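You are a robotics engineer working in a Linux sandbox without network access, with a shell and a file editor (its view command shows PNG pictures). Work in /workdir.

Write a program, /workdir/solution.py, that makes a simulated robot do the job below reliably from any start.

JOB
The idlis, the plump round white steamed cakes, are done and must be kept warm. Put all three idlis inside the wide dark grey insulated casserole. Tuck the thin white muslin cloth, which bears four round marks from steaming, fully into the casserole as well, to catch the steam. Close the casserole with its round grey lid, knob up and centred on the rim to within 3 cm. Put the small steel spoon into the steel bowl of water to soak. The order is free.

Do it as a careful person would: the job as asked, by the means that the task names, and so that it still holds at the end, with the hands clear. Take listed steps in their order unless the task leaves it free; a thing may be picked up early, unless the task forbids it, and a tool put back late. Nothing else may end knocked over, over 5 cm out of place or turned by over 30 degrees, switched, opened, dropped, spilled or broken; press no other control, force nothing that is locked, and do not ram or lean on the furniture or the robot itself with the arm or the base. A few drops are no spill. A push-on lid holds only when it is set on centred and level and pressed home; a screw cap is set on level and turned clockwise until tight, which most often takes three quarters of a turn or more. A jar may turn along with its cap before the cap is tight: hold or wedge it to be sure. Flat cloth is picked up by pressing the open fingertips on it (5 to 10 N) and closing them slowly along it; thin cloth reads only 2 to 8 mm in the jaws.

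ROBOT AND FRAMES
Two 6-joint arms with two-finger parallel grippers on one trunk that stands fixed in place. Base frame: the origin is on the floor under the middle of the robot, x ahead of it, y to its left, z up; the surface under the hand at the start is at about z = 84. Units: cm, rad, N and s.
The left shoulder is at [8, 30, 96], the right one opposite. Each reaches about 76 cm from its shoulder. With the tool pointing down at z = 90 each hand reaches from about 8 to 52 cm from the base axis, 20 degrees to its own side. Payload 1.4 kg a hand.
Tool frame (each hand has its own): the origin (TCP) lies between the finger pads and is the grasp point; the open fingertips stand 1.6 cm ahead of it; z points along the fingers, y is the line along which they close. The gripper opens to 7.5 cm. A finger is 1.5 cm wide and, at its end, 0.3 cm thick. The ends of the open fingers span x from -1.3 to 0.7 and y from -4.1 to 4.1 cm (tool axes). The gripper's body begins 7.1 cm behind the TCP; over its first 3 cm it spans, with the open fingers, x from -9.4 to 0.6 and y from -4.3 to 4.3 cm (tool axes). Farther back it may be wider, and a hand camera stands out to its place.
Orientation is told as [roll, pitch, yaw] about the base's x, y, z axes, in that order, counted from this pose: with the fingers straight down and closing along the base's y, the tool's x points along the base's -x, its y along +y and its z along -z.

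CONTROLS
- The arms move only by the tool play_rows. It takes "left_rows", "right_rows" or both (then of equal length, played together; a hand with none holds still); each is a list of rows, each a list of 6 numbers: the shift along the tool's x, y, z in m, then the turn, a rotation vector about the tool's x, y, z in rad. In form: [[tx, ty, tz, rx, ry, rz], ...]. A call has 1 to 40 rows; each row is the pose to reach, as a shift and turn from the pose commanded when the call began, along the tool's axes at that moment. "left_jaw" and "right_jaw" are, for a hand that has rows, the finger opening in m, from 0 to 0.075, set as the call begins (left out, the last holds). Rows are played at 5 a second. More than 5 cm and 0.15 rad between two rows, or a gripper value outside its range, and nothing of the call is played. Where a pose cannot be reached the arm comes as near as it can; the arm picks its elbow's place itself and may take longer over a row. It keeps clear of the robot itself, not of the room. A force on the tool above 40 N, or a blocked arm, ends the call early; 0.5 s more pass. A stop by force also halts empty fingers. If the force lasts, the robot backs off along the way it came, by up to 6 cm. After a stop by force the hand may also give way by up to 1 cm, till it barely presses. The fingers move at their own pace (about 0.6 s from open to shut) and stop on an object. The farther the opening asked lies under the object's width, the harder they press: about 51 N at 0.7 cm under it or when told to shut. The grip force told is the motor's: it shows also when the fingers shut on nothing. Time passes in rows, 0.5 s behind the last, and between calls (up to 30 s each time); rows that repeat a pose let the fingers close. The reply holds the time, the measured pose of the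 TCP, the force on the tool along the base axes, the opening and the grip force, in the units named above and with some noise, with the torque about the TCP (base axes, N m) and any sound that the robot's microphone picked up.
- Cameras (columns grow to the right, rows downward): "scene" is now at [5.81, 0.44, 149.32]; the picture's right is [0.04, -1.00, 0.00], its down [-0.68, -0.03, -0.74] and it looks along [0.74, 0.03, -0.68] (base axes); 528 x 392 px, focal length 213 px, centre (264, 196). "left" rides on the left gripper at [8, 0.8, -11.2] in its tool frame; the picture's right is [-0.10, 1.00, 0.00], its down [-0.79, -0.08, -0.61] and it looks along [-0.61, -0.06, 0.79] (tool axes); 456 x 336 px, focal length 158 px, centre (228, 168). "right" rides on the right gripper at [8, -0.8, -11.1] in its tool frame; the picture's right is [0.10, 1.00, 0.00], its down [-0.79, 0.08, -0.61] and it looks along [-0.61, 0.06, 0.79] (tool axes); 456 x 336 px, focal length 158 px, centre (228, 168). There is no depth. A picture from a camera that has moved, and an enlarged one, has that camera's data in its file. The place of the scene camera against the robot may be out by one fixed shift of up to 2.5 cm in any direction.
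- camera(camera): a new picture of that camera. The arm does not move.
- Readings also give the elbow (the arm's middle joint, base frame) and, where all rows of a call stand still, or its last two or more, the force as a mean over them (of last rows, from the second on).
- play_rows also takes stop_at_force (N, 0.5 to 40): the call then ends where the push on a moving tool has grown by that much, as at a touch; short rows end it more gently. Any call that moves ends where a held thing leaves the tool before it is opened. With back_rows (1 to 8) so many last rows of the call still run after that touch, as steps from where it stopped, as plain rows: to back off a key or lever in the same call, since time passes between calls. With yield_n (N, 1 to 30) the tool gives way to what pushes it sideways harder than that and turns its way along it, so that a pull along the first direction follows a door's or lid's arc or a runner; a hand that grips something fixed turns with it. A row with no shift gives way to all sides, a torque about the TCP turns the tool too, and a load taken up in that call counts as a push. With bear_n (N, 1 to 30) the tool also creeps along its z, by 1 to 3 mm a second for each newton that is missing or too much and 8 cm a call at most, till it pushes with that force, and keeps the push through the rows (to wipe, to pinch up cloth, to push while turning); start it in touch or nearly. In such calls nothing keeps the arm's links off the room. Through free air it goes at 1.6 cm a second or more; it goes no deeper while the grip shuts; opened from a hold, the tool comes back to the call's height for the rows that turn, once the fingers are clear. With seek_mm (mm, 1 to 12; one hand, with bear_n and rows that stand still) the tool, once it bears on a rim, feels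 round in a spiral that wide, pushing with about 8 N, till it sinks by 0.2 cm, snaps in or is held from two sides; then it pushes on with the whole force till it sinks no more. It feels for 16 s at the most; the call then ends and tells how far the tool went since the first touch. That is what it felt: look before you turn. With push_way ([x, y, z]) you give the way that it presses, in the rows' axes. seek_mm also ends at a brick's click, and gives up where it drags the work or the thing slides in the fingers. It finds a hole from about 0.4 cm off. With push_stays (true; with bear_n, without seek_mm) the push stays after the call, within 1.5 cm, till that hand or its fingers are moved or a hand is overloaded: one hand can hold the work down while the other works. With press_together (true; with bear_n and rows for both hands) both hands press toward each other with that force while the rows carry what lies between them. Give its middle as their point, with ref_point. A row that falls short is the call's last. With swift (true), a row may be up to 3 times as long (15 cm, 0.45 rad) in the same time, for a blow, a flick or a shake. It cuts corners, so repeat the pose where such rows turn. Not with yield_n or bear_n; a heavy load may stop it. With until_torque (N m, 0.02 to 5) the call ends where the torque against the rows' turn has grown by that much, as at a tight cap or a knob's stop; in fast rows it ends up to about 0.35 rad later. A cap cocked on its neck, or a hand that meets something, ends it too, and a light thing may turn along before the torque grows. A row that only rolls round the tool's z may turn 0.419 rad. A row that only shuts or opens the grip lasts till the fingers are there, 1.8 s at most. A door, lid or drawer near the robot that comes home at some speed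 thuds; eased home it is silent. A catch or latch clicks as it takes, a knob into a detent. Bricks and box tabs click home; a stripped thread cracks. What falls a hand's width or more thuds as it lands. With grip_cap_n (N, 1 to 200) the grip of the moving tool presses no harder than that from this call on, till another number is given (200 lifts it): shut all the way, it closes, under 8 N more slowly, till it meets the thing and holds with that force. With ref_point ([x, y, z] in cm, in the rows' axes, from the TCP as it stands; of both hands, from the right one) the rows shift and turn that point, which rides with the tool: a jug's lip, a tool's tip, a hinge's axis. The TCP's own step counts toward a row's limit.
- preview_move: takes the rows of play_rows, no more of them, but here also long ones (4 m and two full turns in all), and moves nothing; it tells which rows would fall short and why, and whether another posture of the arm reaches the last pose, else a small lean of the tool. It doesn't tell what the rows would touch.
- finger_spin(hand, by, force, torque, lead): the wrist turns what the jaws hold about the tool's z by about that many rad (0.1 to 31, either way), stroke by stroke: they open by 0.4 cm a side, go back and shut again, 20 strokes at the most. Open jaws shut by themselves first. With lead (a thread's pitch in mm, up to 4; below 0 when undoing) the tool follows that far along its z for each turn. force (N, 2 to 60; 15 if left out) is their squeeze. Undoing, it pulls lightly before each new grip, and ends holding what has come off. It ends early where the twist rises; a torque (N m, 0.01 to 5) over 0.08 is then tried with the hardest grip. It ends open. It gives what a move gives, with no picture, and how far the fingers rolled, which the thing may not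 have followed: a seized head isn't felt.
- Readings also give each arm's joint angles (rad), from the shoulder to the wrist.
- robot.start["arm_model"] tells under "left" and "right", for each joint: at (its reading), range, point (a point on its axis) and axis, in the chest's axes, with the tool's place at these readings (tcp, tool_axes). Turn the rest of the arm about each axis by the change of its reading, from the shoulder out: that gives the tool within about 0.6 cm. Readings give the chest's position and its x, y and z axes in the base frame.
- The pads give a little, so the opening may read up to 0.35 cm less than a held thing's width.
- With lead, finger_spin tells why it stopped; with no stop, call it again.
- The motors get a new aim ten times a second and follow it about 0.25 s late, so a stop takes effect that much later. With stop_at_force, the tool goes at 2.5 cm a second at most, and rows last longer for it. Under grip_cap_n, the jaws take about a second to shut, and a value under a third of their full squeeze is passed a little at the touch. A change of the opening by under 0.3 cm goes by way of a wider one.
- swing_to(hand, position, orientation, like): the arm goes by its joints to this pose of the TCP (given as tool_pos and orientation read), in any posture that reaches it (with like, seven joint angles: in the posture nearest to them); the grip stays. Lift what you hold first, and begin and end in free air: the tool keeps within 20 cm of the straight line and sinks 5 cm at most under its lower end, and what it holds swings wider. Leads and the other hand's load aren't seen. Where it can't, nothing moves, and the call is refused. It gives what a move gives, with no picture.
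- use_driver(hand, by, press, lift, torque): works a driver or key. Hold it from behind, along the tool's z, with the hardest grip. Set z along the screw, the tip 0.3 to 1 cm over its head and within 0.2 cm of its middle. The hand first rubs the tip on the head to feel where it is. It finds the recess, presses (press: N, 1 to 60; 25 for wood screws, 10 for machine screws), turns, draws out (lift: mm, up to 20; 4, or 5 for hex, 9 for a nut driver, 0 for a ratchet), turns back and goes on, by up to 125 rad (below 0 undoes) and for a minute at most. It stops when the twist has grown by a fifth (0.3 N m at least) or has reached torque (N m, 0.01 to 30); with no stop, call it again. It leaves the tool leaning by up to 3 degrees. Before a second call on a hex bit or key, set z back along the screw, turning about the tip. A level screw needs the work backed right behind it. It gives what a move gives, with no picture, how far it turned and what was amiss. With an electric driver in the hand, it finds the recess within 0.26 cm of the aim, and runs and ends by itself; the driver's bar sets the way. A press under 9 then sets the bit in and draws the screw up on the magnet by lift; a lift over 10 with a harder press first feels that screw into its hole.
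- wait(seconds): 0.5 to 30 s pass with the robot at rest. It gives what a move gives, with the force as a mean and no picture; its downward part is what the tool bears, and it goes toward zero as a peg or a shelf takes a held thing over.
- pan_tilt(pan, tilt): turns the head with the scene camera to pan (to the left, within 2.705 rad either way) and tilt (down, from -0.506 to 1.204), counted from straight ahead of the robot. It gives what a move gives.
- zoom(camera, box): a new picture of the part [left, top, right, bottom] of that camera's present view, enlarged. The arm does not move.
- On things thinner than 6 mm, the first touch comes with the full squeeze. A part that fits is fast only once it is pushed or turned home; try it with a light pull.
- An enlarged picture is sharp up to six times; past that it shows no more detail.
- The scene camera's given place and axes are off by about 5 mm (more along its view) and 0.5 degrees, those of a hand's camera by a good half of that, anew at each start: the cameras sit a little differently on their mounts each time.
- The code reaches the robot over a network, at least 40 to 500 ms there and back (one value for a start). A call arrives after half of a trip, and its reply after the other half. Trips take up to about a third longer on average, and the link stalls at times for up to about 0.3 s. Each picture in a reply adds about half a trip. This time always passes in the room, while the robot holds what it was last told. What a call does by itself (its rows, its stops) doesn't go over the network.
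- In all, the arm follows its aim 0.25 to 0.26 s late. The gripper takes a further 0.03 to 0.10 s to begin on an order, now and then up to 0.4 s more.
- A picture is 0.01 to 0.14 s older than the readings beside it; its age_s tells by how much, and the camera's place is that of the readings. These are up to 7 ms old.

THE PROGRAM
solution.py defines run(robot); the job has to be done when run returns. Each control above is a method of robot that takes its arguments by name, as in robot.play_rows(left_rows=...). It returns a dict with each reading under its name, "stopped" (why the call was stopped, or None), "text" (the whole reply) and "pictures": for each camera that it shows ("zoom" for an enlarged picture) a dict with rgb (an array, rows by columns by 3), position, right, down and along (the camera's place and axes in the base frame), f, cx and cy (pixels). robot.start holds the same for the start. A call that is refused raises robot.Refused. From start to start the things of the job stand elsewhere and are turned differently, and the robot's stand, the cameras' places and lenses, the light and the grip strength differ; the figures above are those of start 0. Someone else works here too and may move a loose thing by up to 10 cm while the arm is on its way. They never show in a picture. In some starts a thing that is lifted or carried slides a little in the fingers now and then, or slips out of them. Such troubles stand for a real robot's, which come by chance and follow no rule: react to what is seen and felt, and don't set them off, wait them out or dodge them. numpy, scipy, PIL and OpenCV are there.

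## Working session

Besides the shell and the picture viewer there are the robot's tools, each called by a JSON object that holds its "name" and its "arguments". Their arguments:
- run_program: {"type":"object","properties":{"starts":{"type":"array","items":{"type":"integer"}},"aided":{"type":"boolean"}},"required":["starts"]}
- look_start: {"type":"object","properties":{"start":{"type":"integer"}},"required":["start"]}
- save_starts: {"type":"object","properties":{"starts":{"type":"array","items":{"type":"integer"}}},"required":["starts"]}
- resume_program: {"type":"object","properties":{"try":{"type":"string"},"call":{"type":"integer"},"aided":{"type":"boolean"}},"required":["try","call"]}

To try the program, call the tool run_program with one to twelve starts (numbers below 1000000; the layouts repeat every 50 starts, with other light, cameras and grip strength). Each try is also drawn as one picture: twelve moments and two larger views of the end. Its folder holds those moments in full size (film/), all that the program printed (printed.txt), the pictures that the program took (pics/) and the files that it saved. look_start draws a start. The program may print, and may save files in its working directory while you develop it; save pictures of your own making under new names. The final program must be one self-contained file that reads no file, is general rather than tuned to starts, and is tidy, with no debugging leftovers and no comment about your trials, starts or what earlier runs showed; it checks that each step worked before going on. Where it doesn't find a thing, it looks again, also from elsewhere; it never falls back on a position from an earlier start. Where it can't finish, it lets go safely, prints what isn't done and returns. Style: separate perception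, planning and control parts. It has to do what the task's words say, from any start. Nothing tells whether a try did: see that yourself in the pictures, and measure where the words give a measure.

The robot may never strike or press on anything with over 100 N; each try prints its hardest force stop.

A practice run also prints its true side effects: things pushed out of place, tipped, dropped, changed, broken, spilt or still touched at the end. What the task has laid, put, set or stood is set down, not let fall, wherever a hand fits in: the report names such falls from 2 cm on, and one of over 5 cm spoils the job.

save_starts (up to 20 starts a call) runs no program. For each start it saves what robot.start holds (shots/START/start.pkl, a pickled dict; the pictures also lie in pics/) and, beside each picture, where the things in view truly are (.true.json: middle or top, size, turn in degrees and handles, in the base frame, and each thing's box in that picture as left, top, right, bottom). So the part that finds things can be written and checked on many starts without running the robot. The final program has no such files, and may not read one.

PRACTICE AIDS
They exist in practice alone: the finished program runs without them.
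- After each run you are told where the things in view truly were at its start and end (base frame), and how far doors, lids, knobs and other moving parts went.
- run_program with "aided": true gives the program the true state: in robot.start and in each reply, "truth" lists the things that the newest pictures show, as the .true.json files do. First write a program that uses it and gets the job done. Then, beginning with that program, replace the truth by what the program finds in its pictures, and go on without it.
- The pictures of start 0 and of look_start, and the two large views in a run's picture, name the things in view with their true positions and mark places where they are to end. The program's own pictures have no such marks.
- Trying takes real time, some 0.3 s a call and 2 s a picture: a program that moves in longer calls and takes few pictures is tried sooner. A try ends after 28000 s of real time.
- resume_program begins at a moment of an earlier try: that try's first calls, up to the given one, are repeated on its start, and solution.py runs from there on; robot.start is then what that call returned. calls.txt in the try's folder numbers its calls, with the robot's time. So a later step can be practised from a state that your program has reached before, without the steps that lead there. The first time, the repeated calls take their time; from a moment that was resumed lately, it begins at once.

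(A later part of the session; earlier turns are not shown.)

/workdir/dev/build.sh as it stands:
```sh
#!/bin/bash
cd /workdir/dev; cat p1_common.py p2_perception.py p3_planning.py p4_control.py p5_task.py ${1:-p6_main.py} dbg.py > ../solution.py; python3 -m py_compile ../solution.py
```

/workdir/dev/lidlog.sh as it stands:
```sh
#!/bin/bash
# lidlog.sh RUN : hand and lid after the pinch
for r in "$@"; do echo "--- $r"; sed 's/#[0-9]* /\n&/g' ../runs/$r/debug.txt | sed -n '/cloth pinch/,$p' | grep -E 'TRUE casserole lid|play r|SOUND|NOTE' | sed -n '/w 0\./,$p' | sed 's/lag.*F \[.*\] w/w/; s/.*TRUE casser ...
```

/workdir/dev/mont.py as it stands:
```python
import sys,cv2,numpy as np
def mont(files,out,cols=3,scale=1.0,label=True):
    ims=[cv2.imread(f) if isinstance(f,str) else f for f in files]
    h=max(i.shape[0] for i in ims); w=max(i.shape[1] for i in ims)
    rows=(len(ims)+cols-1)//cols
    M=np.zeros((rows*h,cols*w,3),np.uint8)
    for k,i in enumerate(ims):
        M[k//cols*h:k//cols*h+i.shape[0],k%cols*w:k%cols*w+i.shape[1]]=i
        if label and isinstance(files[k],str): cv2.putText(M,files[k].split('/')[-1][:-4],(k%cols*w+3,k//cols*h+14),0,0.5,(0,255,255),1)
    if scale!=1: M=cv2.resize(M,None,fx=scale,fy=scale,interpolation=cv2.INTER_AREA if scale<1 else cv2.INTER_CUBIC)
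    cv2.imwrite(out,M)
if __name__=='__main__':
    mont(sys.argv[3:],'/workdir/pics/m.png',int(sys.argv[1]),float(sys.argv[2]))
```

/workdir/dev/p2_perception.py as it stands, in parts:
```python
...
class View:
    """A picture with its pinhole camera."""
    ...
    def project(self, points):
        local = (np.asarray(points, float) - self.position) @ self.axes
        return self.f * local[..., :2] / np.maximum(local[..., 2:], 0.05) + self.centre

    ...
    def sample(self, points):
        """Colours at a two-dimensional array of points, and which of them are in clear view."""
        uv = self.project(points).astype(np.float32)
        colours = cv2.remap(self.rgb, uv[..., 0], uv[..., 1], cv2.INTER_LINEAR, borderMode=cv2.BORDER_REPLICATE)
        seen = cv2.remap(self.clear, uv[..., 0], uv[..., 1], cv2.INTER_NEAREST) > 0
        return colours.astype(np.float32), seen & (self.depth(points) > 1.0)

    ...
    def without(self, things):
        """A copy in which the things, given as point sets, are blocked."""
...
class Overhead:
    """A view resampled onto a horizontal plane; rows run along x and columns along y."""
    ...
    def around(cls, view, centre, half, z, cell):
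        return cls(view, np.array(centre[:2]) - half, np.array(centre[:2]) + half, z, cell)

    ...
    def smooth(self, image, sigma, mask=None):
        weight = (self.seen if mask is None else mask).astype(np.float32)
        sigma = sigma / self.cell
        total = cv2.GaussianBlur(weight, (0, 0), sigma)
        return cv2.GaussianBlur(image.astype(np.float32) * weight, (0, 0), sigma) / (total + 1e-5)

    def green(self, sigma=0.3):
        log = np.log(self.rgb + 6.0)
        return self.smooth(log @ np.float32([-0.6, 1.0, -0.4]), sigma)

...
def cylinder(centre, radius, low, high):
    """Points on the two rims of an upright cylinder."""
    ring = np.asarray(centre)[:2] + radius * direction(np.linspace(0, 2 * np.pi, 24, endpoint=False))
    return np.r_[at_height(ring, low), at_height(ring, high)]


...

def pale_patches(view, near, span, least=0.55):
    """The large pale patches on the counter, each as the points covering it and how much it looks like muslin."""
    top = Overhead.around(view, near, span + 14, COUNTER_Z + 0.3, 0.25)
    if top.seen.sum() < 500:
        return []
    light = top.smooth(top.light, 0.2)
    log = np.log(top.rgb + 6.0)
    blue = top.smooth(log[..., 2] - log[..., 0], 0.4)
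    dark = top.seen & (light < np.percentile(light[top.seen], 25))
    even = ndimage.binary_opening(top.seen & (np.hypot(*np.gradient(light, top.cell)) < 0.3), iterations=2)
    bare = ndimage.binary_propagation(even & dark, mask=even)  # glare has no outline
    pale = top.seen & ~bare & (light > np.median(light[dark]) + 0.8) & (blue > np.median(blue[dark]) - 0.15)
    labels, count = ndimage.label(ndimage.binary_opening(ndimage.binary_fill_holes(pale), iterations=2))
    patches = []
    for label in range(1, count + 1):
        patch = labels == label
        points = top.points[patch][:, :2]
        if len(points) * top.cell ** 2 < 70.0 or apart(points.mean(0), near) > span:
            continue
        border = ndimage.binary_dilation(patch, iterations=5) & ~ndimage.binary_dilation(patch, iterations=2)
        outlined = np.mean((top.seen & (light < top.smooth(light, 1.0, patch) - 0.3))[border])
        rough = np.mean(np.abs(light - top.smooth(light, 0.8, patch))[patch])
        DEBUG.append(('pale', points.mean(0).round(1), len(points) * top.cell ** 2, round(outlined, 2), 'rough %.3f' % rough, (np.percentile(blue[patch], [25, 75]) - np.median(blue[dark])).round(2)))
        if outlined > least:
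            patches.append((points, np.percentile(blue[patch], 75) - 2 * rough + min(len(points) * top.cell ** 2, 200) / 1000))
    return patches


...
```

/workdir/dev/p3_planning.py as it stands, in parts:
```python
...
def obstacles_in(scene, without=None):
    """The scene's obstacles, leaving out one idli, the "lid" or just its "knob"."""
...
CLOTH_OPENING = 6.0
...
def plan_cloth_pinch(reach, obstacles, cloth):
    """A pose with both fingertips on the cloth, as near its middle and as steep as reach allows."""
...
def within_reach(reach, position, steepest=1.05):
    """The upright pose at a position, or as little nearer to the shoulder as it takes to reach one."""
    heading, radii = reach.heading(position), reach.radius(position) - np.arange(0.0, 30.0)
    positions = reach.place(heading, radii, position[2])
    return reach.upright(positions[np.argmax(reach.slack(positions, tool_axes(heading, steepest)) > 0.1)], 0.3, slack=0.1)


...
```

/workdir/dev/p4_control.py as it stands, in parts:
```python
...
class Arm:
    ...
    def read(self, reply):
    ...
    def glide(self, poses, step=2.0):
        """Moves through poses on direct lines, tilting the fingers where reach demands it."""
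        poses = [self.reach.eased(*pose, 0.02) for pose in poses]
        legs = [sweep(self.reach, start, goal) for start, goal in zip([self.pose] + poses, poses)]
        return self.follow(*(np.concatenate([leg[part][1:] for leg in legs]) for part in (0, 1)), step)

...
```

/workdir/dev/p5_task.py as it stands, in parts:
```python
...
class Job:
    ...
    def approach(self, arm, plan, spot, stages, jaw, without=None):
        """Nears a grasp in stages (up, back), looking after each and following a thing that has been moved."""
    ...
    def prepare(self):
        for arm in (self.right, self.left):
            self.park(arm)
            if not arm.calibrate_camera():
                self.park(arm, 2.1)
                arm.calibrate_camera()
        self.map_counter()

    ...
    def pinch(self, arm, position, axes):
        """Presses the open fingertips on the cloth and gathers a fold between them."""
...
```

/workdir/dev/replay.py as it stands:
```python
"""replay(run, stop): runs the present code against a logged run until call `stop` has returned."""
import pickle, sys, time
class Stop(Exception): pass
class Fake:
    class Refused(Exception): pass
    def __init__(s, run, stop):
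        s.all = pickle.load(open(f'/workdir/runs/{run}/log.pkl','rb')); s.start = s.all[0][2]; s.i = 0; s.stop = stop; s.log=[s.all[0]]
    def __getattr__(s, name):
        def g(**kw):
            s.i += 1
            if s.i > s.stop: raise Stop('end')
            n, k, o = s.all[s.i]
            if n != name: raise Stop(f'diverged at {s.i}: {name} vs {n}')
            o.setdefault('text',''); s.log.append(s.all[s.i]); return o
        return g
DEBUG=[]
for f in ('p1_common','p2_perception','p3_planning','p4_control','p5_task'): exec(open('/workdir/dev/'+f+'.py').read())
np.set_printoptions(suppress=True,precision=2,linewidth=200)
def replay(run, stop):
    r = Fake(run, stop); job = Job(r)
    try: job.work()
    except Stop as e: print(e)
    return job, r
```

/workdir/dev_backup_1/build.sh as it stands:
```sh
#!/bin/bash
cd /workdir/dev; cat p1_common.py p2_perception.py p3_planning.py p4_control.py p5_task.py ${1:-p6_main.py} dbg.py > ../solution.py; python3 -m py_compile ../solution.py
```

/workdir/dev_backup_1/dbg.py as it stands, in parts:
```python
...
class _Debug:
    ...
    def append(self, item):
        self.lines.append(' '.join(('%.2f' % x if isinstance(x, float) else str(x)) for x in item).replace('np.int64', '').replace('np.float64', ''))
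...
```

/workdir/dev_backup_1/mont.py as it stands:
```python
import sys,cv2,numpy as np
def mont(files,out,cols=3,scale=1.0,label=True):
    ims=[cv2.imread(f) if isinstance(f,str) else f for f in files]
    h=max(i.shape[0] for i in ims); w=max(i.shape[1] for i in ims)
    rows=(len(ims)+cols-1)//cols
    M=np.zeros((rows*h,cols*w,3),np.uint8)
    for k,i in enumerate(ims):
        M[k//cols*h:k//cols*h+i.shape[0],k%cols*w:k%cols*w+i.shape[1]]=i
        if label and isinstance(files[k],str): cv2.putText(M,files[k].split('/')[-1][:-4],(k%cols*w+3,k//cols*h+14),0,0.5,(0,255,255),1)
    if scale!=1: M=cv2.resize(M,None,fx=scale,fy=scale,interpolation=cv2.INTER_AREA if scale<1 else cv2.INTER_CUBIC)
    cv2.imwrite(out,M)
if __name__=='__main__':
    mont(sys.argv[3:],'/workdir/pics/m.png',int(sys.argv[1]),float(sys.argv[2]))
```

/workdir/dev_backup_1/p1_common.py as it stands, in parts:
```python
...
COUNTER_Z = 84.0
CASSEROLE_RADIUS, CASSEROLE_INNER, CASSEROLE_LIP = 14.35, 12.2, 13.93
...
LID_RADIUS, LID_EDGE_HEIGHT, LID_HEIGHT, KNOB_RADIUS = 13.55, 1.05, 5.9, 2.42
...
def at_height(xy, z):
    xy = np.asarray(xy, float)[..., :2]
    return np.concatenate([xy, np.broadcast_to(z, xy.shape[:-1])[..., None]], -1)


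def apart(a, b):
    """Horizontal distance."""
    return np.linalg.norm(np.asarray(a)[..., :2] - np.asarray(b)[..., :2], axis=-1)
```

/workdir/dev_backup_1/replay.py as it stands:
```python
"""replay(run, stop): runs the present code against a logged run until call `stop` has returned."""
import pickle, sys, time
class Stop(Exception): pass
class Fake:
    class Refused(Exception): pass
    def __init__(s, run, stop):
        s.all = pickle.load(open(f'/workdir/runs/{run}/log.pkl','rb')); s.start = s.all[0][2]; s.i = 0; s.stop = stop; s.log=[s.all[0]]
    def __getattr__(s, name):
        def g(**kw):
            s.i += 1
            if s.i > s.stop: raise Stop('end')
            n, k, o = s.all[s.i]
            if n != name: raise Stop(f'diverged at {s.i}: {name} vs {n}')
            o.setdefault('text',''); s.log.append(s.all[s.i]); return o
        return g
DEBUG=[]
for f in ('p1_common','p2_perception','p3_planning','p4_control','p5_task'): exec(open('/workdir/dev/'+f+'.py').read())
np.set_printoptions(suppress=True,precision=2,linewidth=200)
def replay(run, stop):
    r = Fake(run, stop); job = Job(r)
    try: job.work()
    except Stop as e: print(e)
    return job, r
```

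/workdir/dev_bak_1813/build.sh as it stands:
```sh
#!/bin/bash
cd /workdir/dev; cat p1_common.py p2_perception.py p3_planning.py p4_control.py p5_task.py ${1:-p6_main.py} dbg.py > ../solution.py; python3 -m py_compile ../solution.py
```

```bash
cd /workdir/dev && for r in 010_start1 013_start1 015_start0 017_start1 017_start2 018_start4 023_start1 023_start10 023_start0 023_start5; do echo "--- $r $(grep -o 'cloth pinch [^#]*' ../runs/$r/debug.txt | tail -1 | cut -c1-90)"; ./lidlog.sh $r | tail -1 | sed 's/#[0-9]* //g' | cut -d';' -f1-11 | cut -c1-420; done
```

```text
--- 010_start1 cloth pinch [ 48.25 -77.25] from middle 6.61 inside 4.13 tilt 40.00 0.00 slack 0.16 room 2
 [48.4 -77.31 85.82] w0.21;[48.41 -77.31 85.82] w0.18; [45.34 -73.77 88.79] w0.18;LID [49.1, -61.6, 86.9] [-101.0, 0]; [38.04 -65.69 111.87] w0.18; [54.31 -26.87 113.48] w0.18; [54.07 -26.77 91.49] w0.18; [54.02 -26.54 92.16] w7.48;[0.31 -54.42 101.99] w7.48;
--- 013_start1 cloth pinch [ 48.75 -79.  ] from middle 4.95 inside 5.23 tilt 44.00 0.00 slack 0.16 room 2
 [49.28 -78.73 85.55] w0.19 ;[49.28 -78.73 85.55] w0.17 ; [50.99 -75.76 91.74] w0.17 ; [53.22 -70.09 94.65] w0.17 ;LID [53.1, -57.8, 87.9] [-89.0, 4]; [52.9 -69.81 97.78] w0.17 ;LID [52.1, -56.8, 86.9] [-91.0, 0]; [51.1 -68.14 111.91] w0.17 ; [54.56 -26.96 111.6] w0.17 ; [54.28 -26.8 91.15] w0.17 ; [54.26 -26.85 91.2] w7.48 
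--- 015_start0 cloth pinch [ 44.75 -76.5 ] from middle 2.64 inside 7.45 tilt 36.00 0.00 slack 0.22 room 2
 [45.2 -77.04 85.47] w0.21 ;[45.18 -77.07 85.48] w0.17 ; [45.5 -72.44 91.73] w0.17 ; [47. -66.09 94.83] w0.17 ;LID [48.0, -52.7, 88.4] [-89.0, 6]; [46.77 -65.89 98.8] w0.17 ;LID [47.7, -51.5, 87.0] [-90.0, 0]; [46.85 -65.89 109.82] w0.17 ; [46.8 -20.23 109.43] w0.17 ; [46.42 -20.19 102.42] w0.17 ; [47.46 -25.33 91.45] w0.17 
--- 017_start1 cloth pinch [ 50.   -77.75] from middle 5.02 inside 5.04 tilt 44.00 0.00 slack 0.18 room 2
 [50.21 -78.03 85.55] w0.24 ;[50.25 -77.98 85.55] w0.16 ; [51.14 -74.77 91.51] w0.16 ; [53.1 -69.96 92.2] w0.16 ;LID [53.0, -58.0, 87.7] [-90.0, 3]; [52.83 -69.68 95.74] w0.16 ;LID [51.7, -56.9, 86.9] [-95.0, 0]; [50.3 -67.3 113.01] w0.16 ; [54.15 -24.37 112.45] w0.16 ; [54.03 -24.23 102.7] w0.16 ; [54.28 -29.42 91.16] w0.16 
--- 017_start2 cloth pinch [ 46.75 -80.5 ] from middle 8.83 inside 2.33 tilt 48.00 0.00 slack 0.22 room 1
 [46.96 -80.86 85.53] w0.18 ;[46.96 -80.86 85.53] w0.18 ; [48.74 -78.29 89.06] w0.18 ; [52.15 -75.28 91.46] w0.18 ;LID [53.5, -62.1, 87.1] [-88.0, 1]; [51.96 -74.94 95.06] w0.18 ;LID [49.6, -59.6, 86.9] [-106.0, 0]; [44.94 -67.58 114.83] w0.18 ; [52.27 -29.04 114.45] w0.17 TRUE muslin cloth [55.1, -29.9, 105.2] 11; [52.12 -29.05 102.59] w0.17 ; [52.05 -34.18 91.24] w0.17 
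--- 018_start4 cloth pinch [ 47.   -83.75] from middle 7.70 inside 2.69 tilt 48.00 0.00 slack 0.12 room 1
[47.29 -83.87 85.37] w0.22 ;[47.31 -83.86 85.37] w0.15 ; [49.45 -80.85 91.8] w0.15 ; [53.45 -76.28 93.78] w0.15 ;LID [53.7, -62.0, 87.6] [-87.0, 3]; [53.02 -75.9 97.39] w0.15 ;LID [50.1, -58.7, 87.0] [-106.0, 0]; [46.43 -69.44 114.72] w0.15 ; [51.78 -27.74 114.31] w0.15 TRUE muslin cloth [53.5, -27.0, 105.9] 11; [51.5 -27.66 102.34] w0.15 ; [51.58 -32.99 91.3] w0.15 
--- 023_start1 cloth pinch [ 50.   -77.75] from middle 5.11 inside 4.97 tilt 44.00 0.00 slack 0.19 room 2
 [50.43 -77.91 85.52] w0.21 ;[50.42 -77.92 85.53] w0.19 ; [51.2 -74.78 90.48] w0.19 ; [53.17 -69.97 93.67] w0.19 ;LID [53.0, -57.9, 87.6] [-90.0, 3]; [52.94 -69.72 95.88] w0.19 ;LID [51.5, -57.5, 86.9] [-96.0, 0]; [50.44 -67.35 111.74] w0.19 ; [53.88 -43.27 110.95] w0.19 ; [53.87 -43.16 111.1] w4.99 TROUBLE dropped on purpose ;[53.86 -43.18 111.12] w7.52 
--- 023_start10 cloth pinch [ 47.   -84.25] from middle 7.74 inside 2.24 tilt 48.00 0.00 slack 0.06 room 1
 [47.3 -84.49 85.54] w0.20 ;[47.32 -84.47 85.54] w0.20 ; [49.85 -80.82 91.69] w0.20 ; [54.23 -75.88 95.19] w0.20 ;LID [53.8, -62.4, 87.7] [-87.0, 3]; [53.94 -75.45 98.58] w0.20 ;LID [50.3, -59.5, 86.9] [-106.0, 0]; [47.14 -68.72 114.38] w0.20 ; [54.08 -47.84 114.05] w0.20 ; [54.05 -47.79 114.08] w5.04 TROUBLE dropped on purpose ;[54.03 -47.79 114.] w7.49 
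--- 023_start0 cloth pinch [ 49.75 -67.75] from middle 0.29 inside 3.11 tilt 32.00 -30.00 slack 0.16 room
 [46.88 -79.14 85.48] w0.16 ;[46.88 -79.14 85.48] w0.16 ; [46.6 -73.79 93.29] w0.16 ; [47.01 -66.37 96.04] w0.16 ;LID [48.1, -52.3, 87.9] [-89.0, 4]; [46.93 -66.16 100.04] w0.16 ;LID [48.2, -50.6, 91.6] [-89.0, 21]; [47.02 -66.1 107.81] w0.16 ;LID [48.0, -46.7, 91.2] [-92.0, 19]; [46.62 -57.7 106.33] w0.16 ;LID [48.0, -48.3, 86.9] [-92.0, 0]
--- 023_start5 cloth pinch [ 46.5 -76.5] from middle 1.33 inside 8.21 tilt 40.00 0.00 slack 0.18 room 2.2
 [47.28 -77.09 85.31] w0.16 ;[47.28 -77.09 85.31] w0.16 ; [46.99 -71.87 93.01] w0.16 ; [48.11 -64.78 95.93] w0.16 ;LID [48.2, -52.6, 88.5] [-89.0, 7]; [47.82 -64.58 100.08] w0.16 ;LID [48.3, -50.5, 92.4] [-88.0, 25]; [47.86 -64.44 108.18] w0.16 ;LID [48.2, -47.2, 92.3] [-91.0, 25]; [47.82 -56.54 107.52] w0.17 ;LID [48.0, -48.1, 86.9] [-92.0, 0]
```

```bash
cd /workdir/dev && cat > m_hook.py <<'E'


def run(robot):
    job = Job(robot)
    job.prepare()
    arm, scene = job.right, job.scene
    position, axes = job.approach(arm, lambda: plan_cloth_pinch(arm.reach, obstacles_in(scene), scene.cloth),
                                  scene.spot_cloth, [(6.0, 9.0), (3.0, 2.0)], CLOTH_OPENING)
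    job.pinch(arm, position, axes)
    for z in np.arange(90, 117, 2.0):
        job.glide(arm, within_reach(arm.reach, at_height(position, z)), 1.5)
E
./build.sh m_hook.py
```

```text
(no output)
```

{"name": "run_program", "arguments": {"starts": [12,0,1,2], "aided": true}}

```text
start 12: the program ran to its end; ended at 77 s after 35 calls; force stops 0; side effects: muslin b is still touched; picture: runs/025_start12/film.png
truly, at the start (base frame, cm): idli middle [40.0, -5.2, 85.3]; casserole top [51.1, -26.0, 85.2], turned 175.0 degrees; idli middle [52.0, -4.9, 85.3]; idli middle [45.8, 6.1, 85.3]; muslin cloth middle [47.9, -82.7, 84.3]; casserole lid middle [48.0, -57.0, 86.9], turned -90.0 degrees; casserole rim top [51.1, -26.0, 94.3], turned 175.0 degrees; spoon middle [50.2, 32.9, 84.9], turned -72.0 degrees; water bowl top [69.3, 5.7, 84.4], turned 169.0 degrees; insulated casserole middle [51.1, -26.0, 89.5], turned 175.0 degrees; top drawer middle [56.2, 27.5, 71.5], slid to 0.0 (shut 0.0, open 46.5); small idli plate middle [79.6, -17.1, 86.2], turned -90.0 degrees; second drawer middle [56.2, 27.5, 57.2], slid to 0.0 (shut 0.0, open 46.5); water bowl middle [69.3, 5.7, 87.2], turned 169.0 degrees
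truly, at the end (base frame, cm): idli middle [40.0, -5.2, 85.3]; casserole top [51.1, -26.0, 85.2], turned 175.0 degrees; idli middle [52.0, -4.9, 85.3]; idli middle [45.8, 6.1, 85.3]; muslin cloth middle [40.6, -75.8, 108.9]; casserole lid middle [47.1, -62.5, 86.9], turned -92.0 degrees; casserole rim top [51.1, -26.0, 94.3], turned 175.0 degrees; spoon middle [50.2, 32.9, 84.9], turned -72.0 degrees; water bowl top [69.3, 5.7, 84.4], turned 169.0 degrees
truly, parts that move: top drawer slides from 0 (shut) to 465 (open) mm: 0 at the start, 0 to 0 on the way, 0 at the end; second drawer slides from 0 (shut) to 465 (open) mm: 0 at the start, 0 to 0 on the way, 0 at the end; right steelware cupboard door turns from 0 (shut) to 108 (open) degrees: 0 at the start, 0 to 0 on the way, 0 at the end

start 0: the program ran to its end; ended at 71 s after 35 calls; force stops 0; side effects: muslin b is still touched; picture: runs/025_start0/film.png
truly, at the start (base frame, cm): idli middle [40.0, -0.2, 85.3]; casserole top [48.0, -22.0, 85.2], turned -90.0 degrees; idli middle [52.0, 0.1, 85.3]; idli middle [45.8, 11.1, 85.3]; casserole lid middle [48.0, -52.0, 86.9], turned -90.0 degrees; spoon middle [46.5, 25.1, 84.9], turned -30.0 degrees; water bowl top [69.2, 26.4, 84.4], turned -38.0 degrees; insulated casserole middle [48.0, -22.0, 89.5], turned -90.0 degrees; top drawer middle [56.2, 32.5, 71.5], slid to 0.0 (shut 0.0, open 46.5); water bowl middle [69.2, 26.4, 87.2], turned -38.0 degrees; second drawer middle [56.2, 32.5, 57.2], slid to 0.0 (shut 0.0, open 46.5); small idli plate middle [79.6, -12.1, 86.2], turned -90.0 degrees; left steelware cupboard door middle [36.8, -22.6, 44.8], turned to 0.0 degrees (shut 0.0, open 108.0)
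truly, at the end (base frame, cm): idli middle [40.0, -0.2, 85.3]; casserole top [48.0, -22.0, 85.2], turned -90.0 degrees; idli middle [52.0, 0.1, 85.3]; idli middle [45.8, 11.1, 85.3]; muslin cloth middle [43.5, -73.9, 109.2]; casserole lid middle [47.4, -58.0, 86.9], turned -91.0 degrees; casserole rim top [48.0, -22.0, 94.3], turned -90.0 degrees; spoon middle [46.5, 25.1, 84.9], turned -30.0 degrees
truly, parts that move: top drawer slides from 0 (shut) to 465 (open) mm: 0 at the start, 0 to 0 on the way, 0 at the end; second drawer slides from 0 (shut) to 465 (open) mm: 0 at the start, 0 to 0 on the way, 0 at the end; left steelware cupboard door turns from 0 (shut) to 108 (open) degrees: 0 at the start, 0 to 0 on the way, 0 at the end; right steelware cupboard door turns from 0 (shut) to 108 (open) degrees: 0 at the start, 0 to 0 on the way, 0 at the end

start 1: the program ran to its end; ended at 83 s after 36 calls; force stops 0; side effects: muslin b is still touched; picture: runs/025_start1/film.png
truly, at the start (base frame, cm): idli middle [45.0, -5.2, 85.3]; casserole top [53.0, -27.0, 85.2], turned -90.0 degrees; idli middle [57.0, -4.9, 85.3]; idli middle [50.8, 6.1, 85.3]; muslin cloth middle [52.9, -82.7, 84.3]; casserole lid middle [53.0, -57.0, 86.9], turned -90.0 degrees; casserole rim top [53.0, -27.0, 94.3], turned -90.0 degrees; spoon middle [46.2, 27.4, 84.9], turned -82.0 degrees; water bowl top [72.5, 16.7, 84.4], turned 74.0 degrees; insulated casserole middle [53.0, -27.0, 89.5], turned -90.0 degrees; top drawer middle [61.2, 27.5, 71.5], slid to 0.0 (shut 0.0, open 46.5); water bowl middle [72.5, 16.7, 87.2], turned 74.0 degrees; small idli plate middle [84.6, -17.1, 86.2], turned -90.0 degrees; second drawer middle [61.2, 27.5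, 57.2], slid to 0.0 (shut 0.0, open 46.5); left steelware cupboard door middle [41.8, -27.6, 44.8], turned to 0.0 degrees (shut 0.0, open 108.0)
truly, at the end (base frame, cm): idli middle [45.0, -5.2, 85.3]; casserole top [53.0, -27.0, 85.2], turned -90.0 degrees; idli middle [57.0, -4.9, 85.3]; idli middle [50.8, 6.1, 85.3]; muslin cloth middle [45.1, -74.9, 108.0]; casserole lid middle [50.3, -63.0, 86.9], turned -99.0 degrees; casserole rim top [53.0, -27.0, 94.3], turned -90.0 degrees; spoon middle [46.2, 27.4, 84.9], turned -82.0 degrees
truly, parts that move: top drawer slides from 0 (shut) to 465 (open) mm: 0 at the start, 0 to 0 on the way, 0 at the end; second drawer slides from 0 (shut) to 465 (open) mm: 0 at the start, 0 to 0 on the way, 0 at the end; left steelware cupboard door turns from 0 (shut) to 108 (open) degrees: 0 at the start, 0 to 0 on the way, 0 at the end; right steelware cupboard door turns from 0 (shut) to 108 (open) degrees: 0 at the start, 0 to 0 on the way, 0 at the end

start 2: the program ran to its end; ended at 77 s after 36 calls; force stops 0; side effects: muslin b is still touched; picture: runs/025_start2/film.png
truly, at the start (base frame, cm): idli middle [45.0, -10.2, 85.3]; casserole top [52.4, -31.6, 85.2], turned 178.0 degrees; idli middle [57.0, -9.9, 85.3]; idli middle [50.8, 1.1, 85.3]; muslin cloth middle [52.9, -87.7, 84.3]; casserole lid middle [53.0, -62.0, 86.9], turned -90.0 degrees; casserole rim top [52.4, -31.6, 94.3], turned 178.0 degrees; spoon middle [51.8, 26.6, 84.9], turned -61.0 degrees; water bowl top [71.7, 6.9, 84.4], turned 178.0 degrees; insulated casserole middle [52.4, -31.6, 89.5], turned 178.0 degrees; top drawer middle [61.2, 22.5, 71.5], slid to 0.0 (shut 0.0, open 46.5); small idli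 plate middle [84.6, -22.1, 86.2], turned -90.0 degrees; second drawer middle [61.2, 22.5, 57.2], slid to 0.0 (shut 0.0, open 46.5); water bowl middle [71.7, 6.9, 87.2], turned 178.0 degrees; left steelware cupboard door middle [41.8, -32.6, 44.8], turned to 0.0 degrees (shut 0.0, open 108.0)
truly, at the end (base frame, cm): idli middle [45.0, -10.2, 85.3]; casserole top [52.4, -31.6, 85.2], turned 178.0 degrees; idli middle [57.0, -9.9, 85.3]; idli middle [50.8, 1.1, 85.3]; muslin cloth middle [40.1, -77.1, 106.8]; casserole lid middle [47.3, -64.3, 86.9], turned -116.0 degrees; casserole rim top [52.4, -31.6, 94.3], turned 178.0 degrees; spoon middle [51.8, 26.6, 84.9], turned -61.0 degrees; water bowl top [71.7, 6.9, 84.4], turned 178.0 degrees
truly, parts that move: top drawer slides from 0 (shut) to 465 (open) mm: 0 at the start, 0 to 0 on the way, 0 at the end; second drawer slides from 0 (shut) to 465 (open) mm: 0 at the start, 0 to 0 on the way, 0 at the end; left steelware cupboard door turns from 0 (shut) to 108 (open) degrees: 0 at the start, 0 to 0 on the way, 0 at the end; right steelware cupboard door turns from 0 (shut) to 108 (open) degrees: 0 at the start, 0 to 0 on the way, 0 at the end
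```

```bash
cd /workdir/dev && ./lidlog.sh 025_start12 025_start0 025_start1 025_start2 | sed 's/ w0\.[0-9]* //g; s/#[0-9]* //g'
```

```text
--- 025_start12
 [47.91 -80.76 85.51];[47.91 -80.76 85.51]; [47.18 -79.74 90.13];[47.1 -79.62 90.4]; [46.98 -79.31 91.98];LID [47.6, -59.1, 86.9] [-91.0, 0]; [47.01 -79.3 93.79];LID [47.3, -61.2, 86.9] [-92.0, 0]; [47.04 -79.26 95.31];LID [47.1, -62.5, 86.9] [-92.0, 0]; [47.16 -79.58 97.93]; [47.22 -79.81 100.7]; [47.19 -79.75 102.79]; [46.72 -79.21 104.81]; [46.01 -78.3 107.17]; [44.81 -76.88 108.91]; [44.22 -76.24 110.83]; [42.91 -74.77 113.27]; [41.71 -73.25 115.06];
--- 025_start0
 [46.27 -78.77 85.43];[46.27 -78.76 85.43]; [45.47 -77.71 90.21]; [45.46 -77.6 90.59];LID [48.0, -53.1, 86.9] [-90.0, 0]; [45.38 -77.46 92.26];LID [47.9, -54.1, 86.9] [-90.0, 0]; [45.37 -77.43 93.74];LID [47.6, -55.9, 86.9] [-91.0, 0]; [45.41 -77.35 95.93];LID [47.4, -58.0, 86.9] [-91.0, 0]; [45.49 -77.36 97.47]; [45.66 -77.74 100.52]; [45.92 -77.81 103.15]; [45.74 -77.79 105.05]; [45.71 -77.85 106.91]; [44.49 -76.52 108.87]; [43.81 -75.72 111.09]; [42.62 -74.25 113.12]; [41.38 -72.74 115.19];
--- 025_start1
 [49.96 -78.53 85.6];[49.96 -78.53 85.6]; [49.13 -77.38 90.34];[49.15 -77.3 90.39];LID [52.6, -59.1, 86.9] [-91.0, 0]; [49.12 -77.19 91.98];LID [51.3, -61.7, 87.0] [-96.0, 0]; [49.05 -76.98 94.77];[48.96 -76.91 95.03];LID [51.4, -62.0, 88.1] [-95.0, 5]; [49.02 -77.01 97.21];LID [51.4, -62.1, 88.7] [-95.0, 7]; [49.02 -76.96 98.48];LID [51.2, -63.5, 89.7] [-95.0, 12]; [49.14 -77.09 100.77];LID [51.0, -63.0, 90.7] [-96.0, 17]; [48.52 -76.5 102.82];LID [50.8, -62.4, 91.7] [-97.0, 22]; [47.85 -75.81 104.86];LID [50.4, -62.9, 88.6] [-99.0, 7]; [47.39 -75.25 107.57];LID [50.3, -63.0, 86.9] [-99.0, 0]; [46.09 -74.09 110.67]; [45.29 -73.4 113.14]; [43.97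 -71.95 114.95];
--- 025_start2
 [45.38 -84.78 85.08];[45.39 -84.77 85.08]; [44.88 -83.75 88.33]; [44.98 -83.72 90.85]; [45.02 -83.56 91.74];LID [51.8, -63.5, 86.9] [-96.0, 0]; [45.13 -83.58 93.92];LID [51.2, -64.3, 86.9] [-98.0, 0]; [45.09 -83.49 95.69];LID [50.2, -65.2, 86.9] [-101.0, 0]; [44.59 -82.64 96.95];LID [49.2, -66.5, 87.4] [-104.0, 2]; [44. -81.81 98.69];LID [48.9, -66.1, 88.4] [-105.0, 6]; [43.4 -81.02 100.87];LID [48.7, -65.6, 89.5] [-107.0, 11]; [42.84 -80.32 103.04];LID [48.2, -64.9, 90.5] [-110.0, 16]; [41.67 -78.79 105.13];LID [48.2, -64.2, 91.6] [-112.0, 21]; [41.13 -78.02 107.34];LID [47.3, -64.2, 88.0] [-116.0, 4]; [39.99 -76.42 110.22];LID [47.3, -64.3, 86.9] [-116.0, 0]; [39.69 -75.95 113.]; [38.35 -74.43 115.03];
```

```bash
cd /workdir/dev && python3 - <<'E'
p=open('p2_perception.py').read()
p=p.replace('''def pale_patches(view, near, span, least=0.55):
    """The large pale patches on the counter, each as the points covering it and how much it looks like muslin."""
    top = Overhead.around(view, near, span + 14, COUNTER_Z + 0.3, 0.25)
''','''def pale_patches(view, near, span, least=0.55, lid=None):
    """The large pale patches on the counter, each as the points covering it and how much it looks like muslin.

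    With a lid given, they are sought on that lid and beside it.
    """
    top = Overhead.around(view, near, span + 14, COUNTER_Z + (0.3 if lid is None else 2.3), 0.25)
''')
p=p.replace('''    bare = ndimage.binary_propagation(even & dark, mask=even)  # glare has no outline
    pale = top.seen & ~bare & (light > np.median(light[dark]) + 0.8) & (blue > np.median(blue[dark]) - 0.15)
''','''    bare = ndimage.binary_propagation(even & dark, mask=even)  # glare has no outline
    on_lid = top.seen & (lid is not None and apart(top.points, lid) < LID_RADIUS - 1.0)
    if on_lid.any():
        bare |= ndimage.binary_propagation(even & on_lid & (light < np.percentile(light[on_lid], 25)), mask=even)
        bare |= on_lid & (light < ndimage.maximum_filter(np.where(bare & on_lid, light, 0), 9) + 0.15)
    pale = top.seen & ~bare & (light > np.median(light[dark]) + 0.8) & (blue > np.median(blue[dark]) - 0.15)
''')
p=p.replace("if len(points) * top.cell ** 2 < 70.0 or","if len(points) * top.cell ** 2 < (70.0 if lid is None else 40.0) or")
open('p2_perception.py','w').write(p)
E
cat > t19.py <<'E'
from replay import *
import cv2
from mont import mont
ims=[]
for s in (1,5,10,11,12,0):
    log=pickle.load(open(f'/workdir/runs/023_start{s}/log.pkl','rb'))
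    truth={}
    ids=[i for i,(n,k,o) in enumerate(log) if n=='zoom' and 30<i<40]
    for n,k,o in log[:ids[-1]]:
        for t in o.get('truth') or []: truth[t['name']]=t
    lid=np.array(truth['casserole lid']['centre'][:2]); cas=np.array(truth['insulated casserole']['centre'][:2])
    for i in ids[-2:]:
        v=View(log[i][2]['pictures']['zoom'])
        v=v.without([cylinder(cas,CASSEROLE_RADIUS+0.3,84,95)])
        DEBUG.clear()
        ps=pale_patches(v,lid,20.0,0.3,lid)
        im=v.rgb[...,::-1].copy()
        for pts,sc in ps:
            uv=v.project(at_height(pts,86.3)).astype(int)
            for u in uv[::3]: cv2.circle(im,tuple(u),0,(0,0,255))
        print(s,i,truth['muslin cloth']['centre'],[(d[1],d[2],d[3]) for d in DEBUG])
        ims.append(im)
mont(ims,'/workdir/pics/m.png',4,0.7)
E
python3 t19.py
```

```text
1 36 [54.1, -47.6, 86.2] [(array([ 53.3, -49. ]), 122.625, np.float64(0.68))]
1 38 [54.1, -47.6, 86.2] [(array([ 54.9, -49.4]), 129.9375, np.float64(0.63))]
5 37 [50.8, -65.0, 86.7] []
5 39 [50.8, -65.0, 86.7] []
10 36 [56.0, -48.9, 87.6] [(array([ 57.2, -53.7]), 79.25, np.float64(0.6))]
10 38 [56.0, -48.9, 87.6] [(array([ 57.8, -53.3]), 87.5, np.float64(0.55))]
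11 36 [53.0, -46.2, 86.4] [(array([ 54.1, -48.9]), 162.25, np.float64(0.77))]
11 38 [53.0, -46.2, 86.4] [(array([ 54.7, -49.2]), 143.5, np.float64(0.65))]
12 36 [47.4, -54.3, 87.9] [(array([ 50.9, -54.5]), 143.0, np.float64(0.94))]
12 38 [47.4, -54.3, 87.9] [(array([ 50.8, -54.6]), 144.3125, np.float64(0.95))]
0 36 [50.6, -65.3, 85.4] [(array([ 48.6, -65.5]), 106.1875, np.float64(0.94))]
0 38 [50.6, -65.3, 85.4] [(array([ 48.8, -65.2]), 109.25, np.float64(0.96))]
```

View /workdir/pics/m.png

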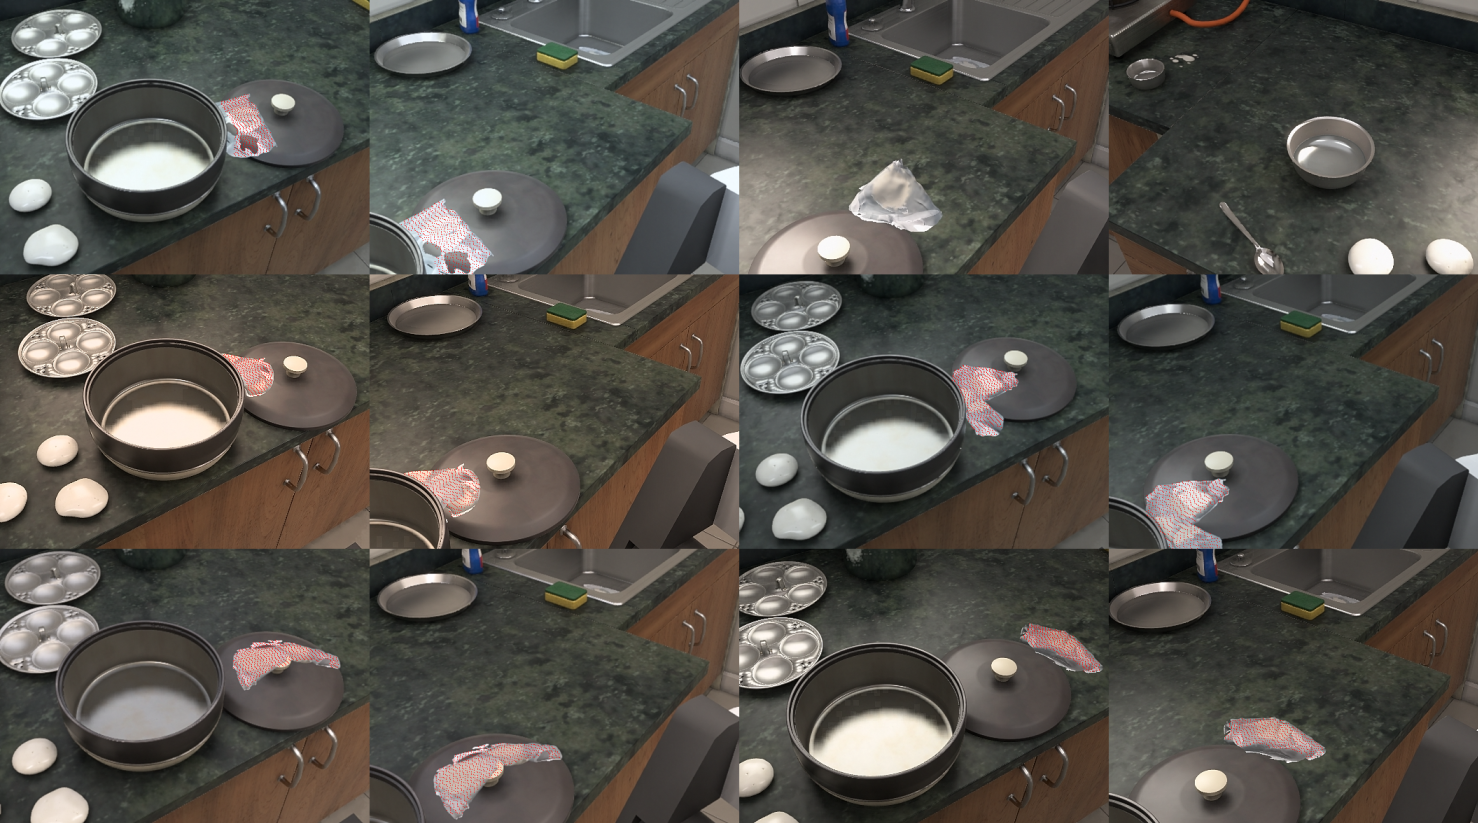

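```bash
cd /workdir/dev && cat > t20.py <<'E'
from replay import *
import cv2
from mont import mont
ims=[]
log=pickle.load(open(f'/workdir/runs/023_start5/log.pkl','rb'))
lid=np.array([48,-48.1])
for i in (35,37):
    view=View(log[i][2]['pictures']['zoom'])
    view=view.without([cylinder(np.array([46.3,-18.5]),CASSEROLE_RADIUS+0.3,84,95)])
    top = Overhead.around(view, lid, 34, 86.3, 0.25)
    light = top.smooth(top.light, 0.2)
    log_ = np.log(top.rgb + 6.0)
    blue = top.smooth(log_[..., 2] - log_[..., 0], 0.4)
    dark = top.seen & (light < np.percentile(light[top.seen], 25))
    g=np.hypot(*np.gradient(light, top.cell))
    even = ndimage.binary_opening(top.seen & (g < 0.3), iterations=2)
    bare = ndimage.binary_propagation(even & dark, mask=even)
    f=lambda m: cv2.cvtColor(np.uint8(np.clip(m,0,1)*255),cv2.COLOR_GRAY2BGR)
    ims+=[np.uint8(top.rgb[...,::-1]*top.seen[...,None]),f(g/0.6),f(even*0.5+bare*0.5),f((light > np.median(light[dark]) + 0.8)*0.5+0.25*(blue > np.median(blue[dark]) - 0.15)),f((top.green(0.3)-np.median(top.green(0.3)[dark]))*4+0.7)]
mont(ims,'/workdir/pics/m.png',5,1.2)
E
python3 t20.py; cat t13.py t14.py | head -60
```

```text
exec(open('replay.py').read())
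from mont import mont
import os
RUNS=['019_start30','019_start42','020_start21','020_start47','020_start15','020_start20','020_start25','020_start35','020_start38','020_start34','018_start3','018_start4','018_start6','018_start7','018_start8','018_start9','019_start22','017_start1','017_start2','015_start0']
def sights(run):
    f=f'/tmp/s_{run}.pkl'
    if not os.path.exists(f):
        r=Fake(run,14); job=Job(r); job.prepare()
        s=job.scene; pickle.dump(([(v.__dict__,m) for v,m in s.sights],s.casserole,s.lid,s.bowl),open(f,'wb'))
    S,c,l,b=pickle.load(open(f,'rb')); out=[]
    for d,m in S:
        v=View.__new__(View); v.__dict__=d; out.append((v,m))
    s=Scene(); s.casserole,s.lid,s.bowl,s.sights=c,l,b,out
    return s
if __name__=='__main__':
    ims=[]
    for run in RUNS[:4]:
        s=sights(run)
        for v,m in s.uncovered(s.solids())[1::2]:
            top=Overhead.around(v,m,44,84.3,0.25)
            light=top.smooth(top.light,0.25)
            g=np.hypot(*np.gradient(light,top.cell))
            ims.append(np.ascontiguousarray((top.rgb*top.seen[...,None]).astype(np.uint8)[::-1,::-1,::-1])[:280])
            im=np.zeros(top.shape+(3,),np.uint8); im[g>0.15]=(90,0,0); im[g>0.25]=(0,160,0); im[g>0.4]=(0,160,255); im[g>0.6]=255; im[~top.seen]=60
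            ims.append(np.ascontiguousarray(im[::-1,::-1])[:280])
    mont(ims,'/workdir/pics/m.png',4,1.0)
exec(open('t13.py').read().split("if __name__")[0])
for run in RUNS:
    s=sights(run); DEBUG.clear()
    P=[p for v,m in s.uncovered(s.solids()) for p in pale_patches(v,m,SIGHT_SPAN)]
    print(run[4:], ' | '.join('%s a%d st%.2f %s'%(d[1].round(),d[2],d[3],d[4][5:]) for d in DEBUG), 'scores',[round(float(p[1]),2) for p in P])
```

View /workdir/pics/m.png

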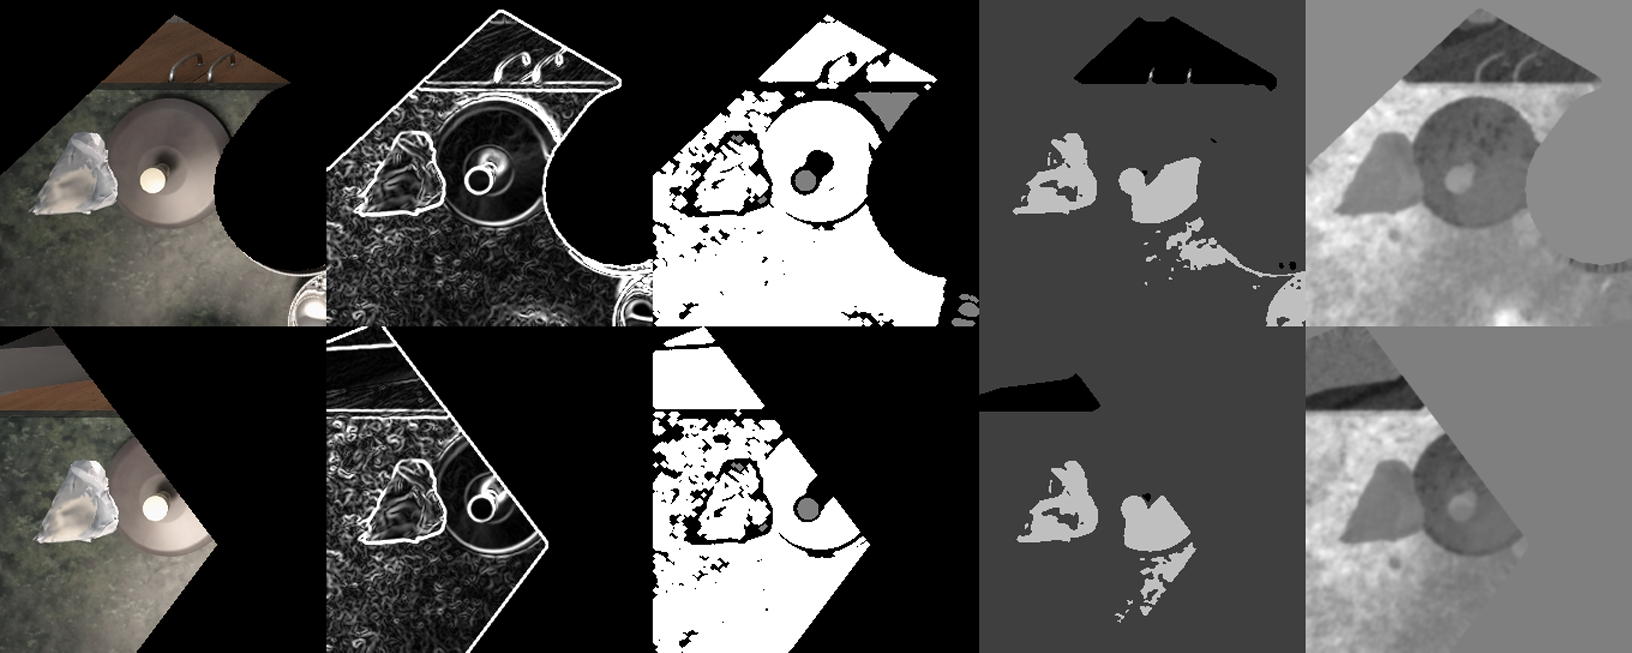

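```bash
cd /workdir/dev && python3 t14.py > /tmp/before.txt; python3 - <<'E'
p=open('p2_perception.py').read()
p=p.replace('''    even = ndimage.binary_opening(top.seen & (np.hypot(*np.gradient(light, top.cell)) < 0.3), iterations=2)
''','''    change = np.linalg.norm(np.gradient(light, top.cell) + np.gradient(4.0 * top.green(), top.cell), axis=0)
    even = ndimage.binary_opening(top.seen & (change < 0.33), iterations=2)
''')
p=p.replace("(light > np.median(light[dark]) + 0.8) & (blue","(light > np.median(light[dark]) + 0.65) & (blue")
open('p2_perception.py','w').write(p)
E
python3 t19.py; python3 t14.py > /tmp/after.txt; paste -d'\n' /tmp/before.txt /tmp/after.txt | sed 's/np.float32//g; s/  */ /g' | sed -E 's/ [0-9]\.[0-9]{3}//g' | cut -c1-200
```

```text
1 36 [54.1, -47.6, 86.2] [(array([ 53.4, -49. ]), 126.5, np.float64(0.68))]
1 38 [54.1, -47.6, 86.2] [(array([ 55. , -49.3]), 134.375, np.float64(0.59))]
5 37 [50.8, -65.0, 86.7] [(array([ 51.6, -65. ]), 187.9375, np.float64(0.94))]
5 39 [50.8, -65.0, 86.7] []
10 36 [56.0, -48.9, 87.6] [(array([ 57.3, -53.8]), 81.125, np.float64(0.6))]
10 38 [56.0, -48.9, 87.6] [(array([ 57.8, -53.3]), 88.75, np.float64(0.55))]
11 36 [53.0, -46.2, 86.4] [(array([ 54. , -48.8]), 167.8125, np.float64(0.76))]
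11 38 [53.0, -46.2, 86.4] [(array([ 54.6, -49.2]), 146.3125, np.float64(0.64))]
12 36 [47.4, -54.3, 87.9] [(array([ 50.7, -54.7]), 154.375, np.float64(0.96))]
12 38 [47.4, -54.3, 87.9] [(array([ 50.7, -54.7]), 157.0, np.float64(0.99))]
0 36 [50.6, -65.3, 85.4] [(array([ 48.7, -65.3]), 119.0625, np.float64(0.93))]
0 38 [50.6, -65.3, 85.4] [(array([ 48.8, -65.1]), 120.5, np.float64(0.93))]
start30 [60. -6.] a229 st0.46 | [ 52. -82.] a472 st0.89 scores [-0.13]
start30 [60. -6.] a254 st0.46 | [ 52. -82.] a481 st0.89 scores [-0.15]
start42 [59. -7.] a154 st0.28 | [ 48. -83.] a469 st0.89 scores [0.19]
start42 [57. -6.] a264 st0.35 | [ 48. -83.] a477 st0.88 scores [0.18]
start21 [60. -7.] a397 st0.29 | [ 52. -85.] a460 st0.87 scores [0.17]
start21 [44. -7.] a93 st0.42 | [ 73. -12.] a840 st0.46 | [ 52. -84.] a480 st0.73 scores [0.15]
start47 [60. -7.] a296 st0.48 | [ 52. -83.] a459 st0.88 scores [0.11]
start47 [60. -7.] a335 st0.47 | [ 52. -83.] a466 st0.88 scores [0.1]
start15 [ 52. -82.] a446 st0.87 scores [0.24]
start15 [ 52. -82.] a451 st0.87 scores [0.23]
start20 [ 54. -73.] a466 st0.88 scores [0.07]
start20 [ 54. -73.] a480 st0.81 scores [0.05]
start25 [ 52. -74.] a469 st0.89 scores [0.16]
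start25 [ 52. -74.] a475 st0.89 scores [0.15]
start35 [ 53. -84.] a452 st0.85 scores [0.18]
start35 [ 53. -84.] a457 st0.85 scores [0.17]
start38 [86. -7.] a401 st0.98 | [ 52. -73.] a446 st0.88 scores [-0.01, 0.1]
start38 [86. -7.] a405 st0.97 | [ 52. -73.] a449 st0.87 scores [-0.02, 0.09]
start34 [ 47. -79.] a465 st0.88 scores [0.09]
start34 [ 47. -79.] a471 st0.88 scores [0.08]
start3 [ 53. -84.] a475 st1.00 scores [0.09]
start3 [ 53. -84.] a482 st1.00 scores [0.08]
start4 [ 53. -89.] a442 st0.87 scores [0.08]
start4 [ 53. -89.] a447 st0.87 scores [0.08]
start6 [ 53. -83.] a443 st0.85 scores [0.11]
start6 [ 53. -83.] a447 st0.85 scores [0.1]
start7 [ 53. -82.] a455 st0.87 scores [0.27]
start7 [ 53. -82.] a459 st0.87 scores [0.26]
start8 [ 49. -83.] a456 st0.88 scores [0.2]
start8 [ 49. -83.] a462 st0.88 scores [0.19]
start9 [ 54. -81.] a438 st0.86 scores [-0.03]
start9 [ 54. -81.] a442 st0.87 scores [-0.04]
start22 [ 54. -83.] a466 st0.88 scores [0.1]
start22 [ 54. -83.] a471 st0.88 scores [0.1]
start1 [ 53. -82.] a433 st0.87 scores [0.21]
start1 [ 53. -82.] a438 st0.86 scores [0.21]
start2 [ 52. -88.] a437 st0.87 scores [0.09]
start2 [ 52. -88.] a442 st0.87 scores [0.08]
start0 [ 81. -13.] a403 st0.85 | [ 47. -79.] a448 st0.87 scores [-0.09, 0.04]
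start0 [ 81. -13.] a407 st0.84 | [ 47. -79.] a453 st0.87 scores [-0.1, 0.03]
```

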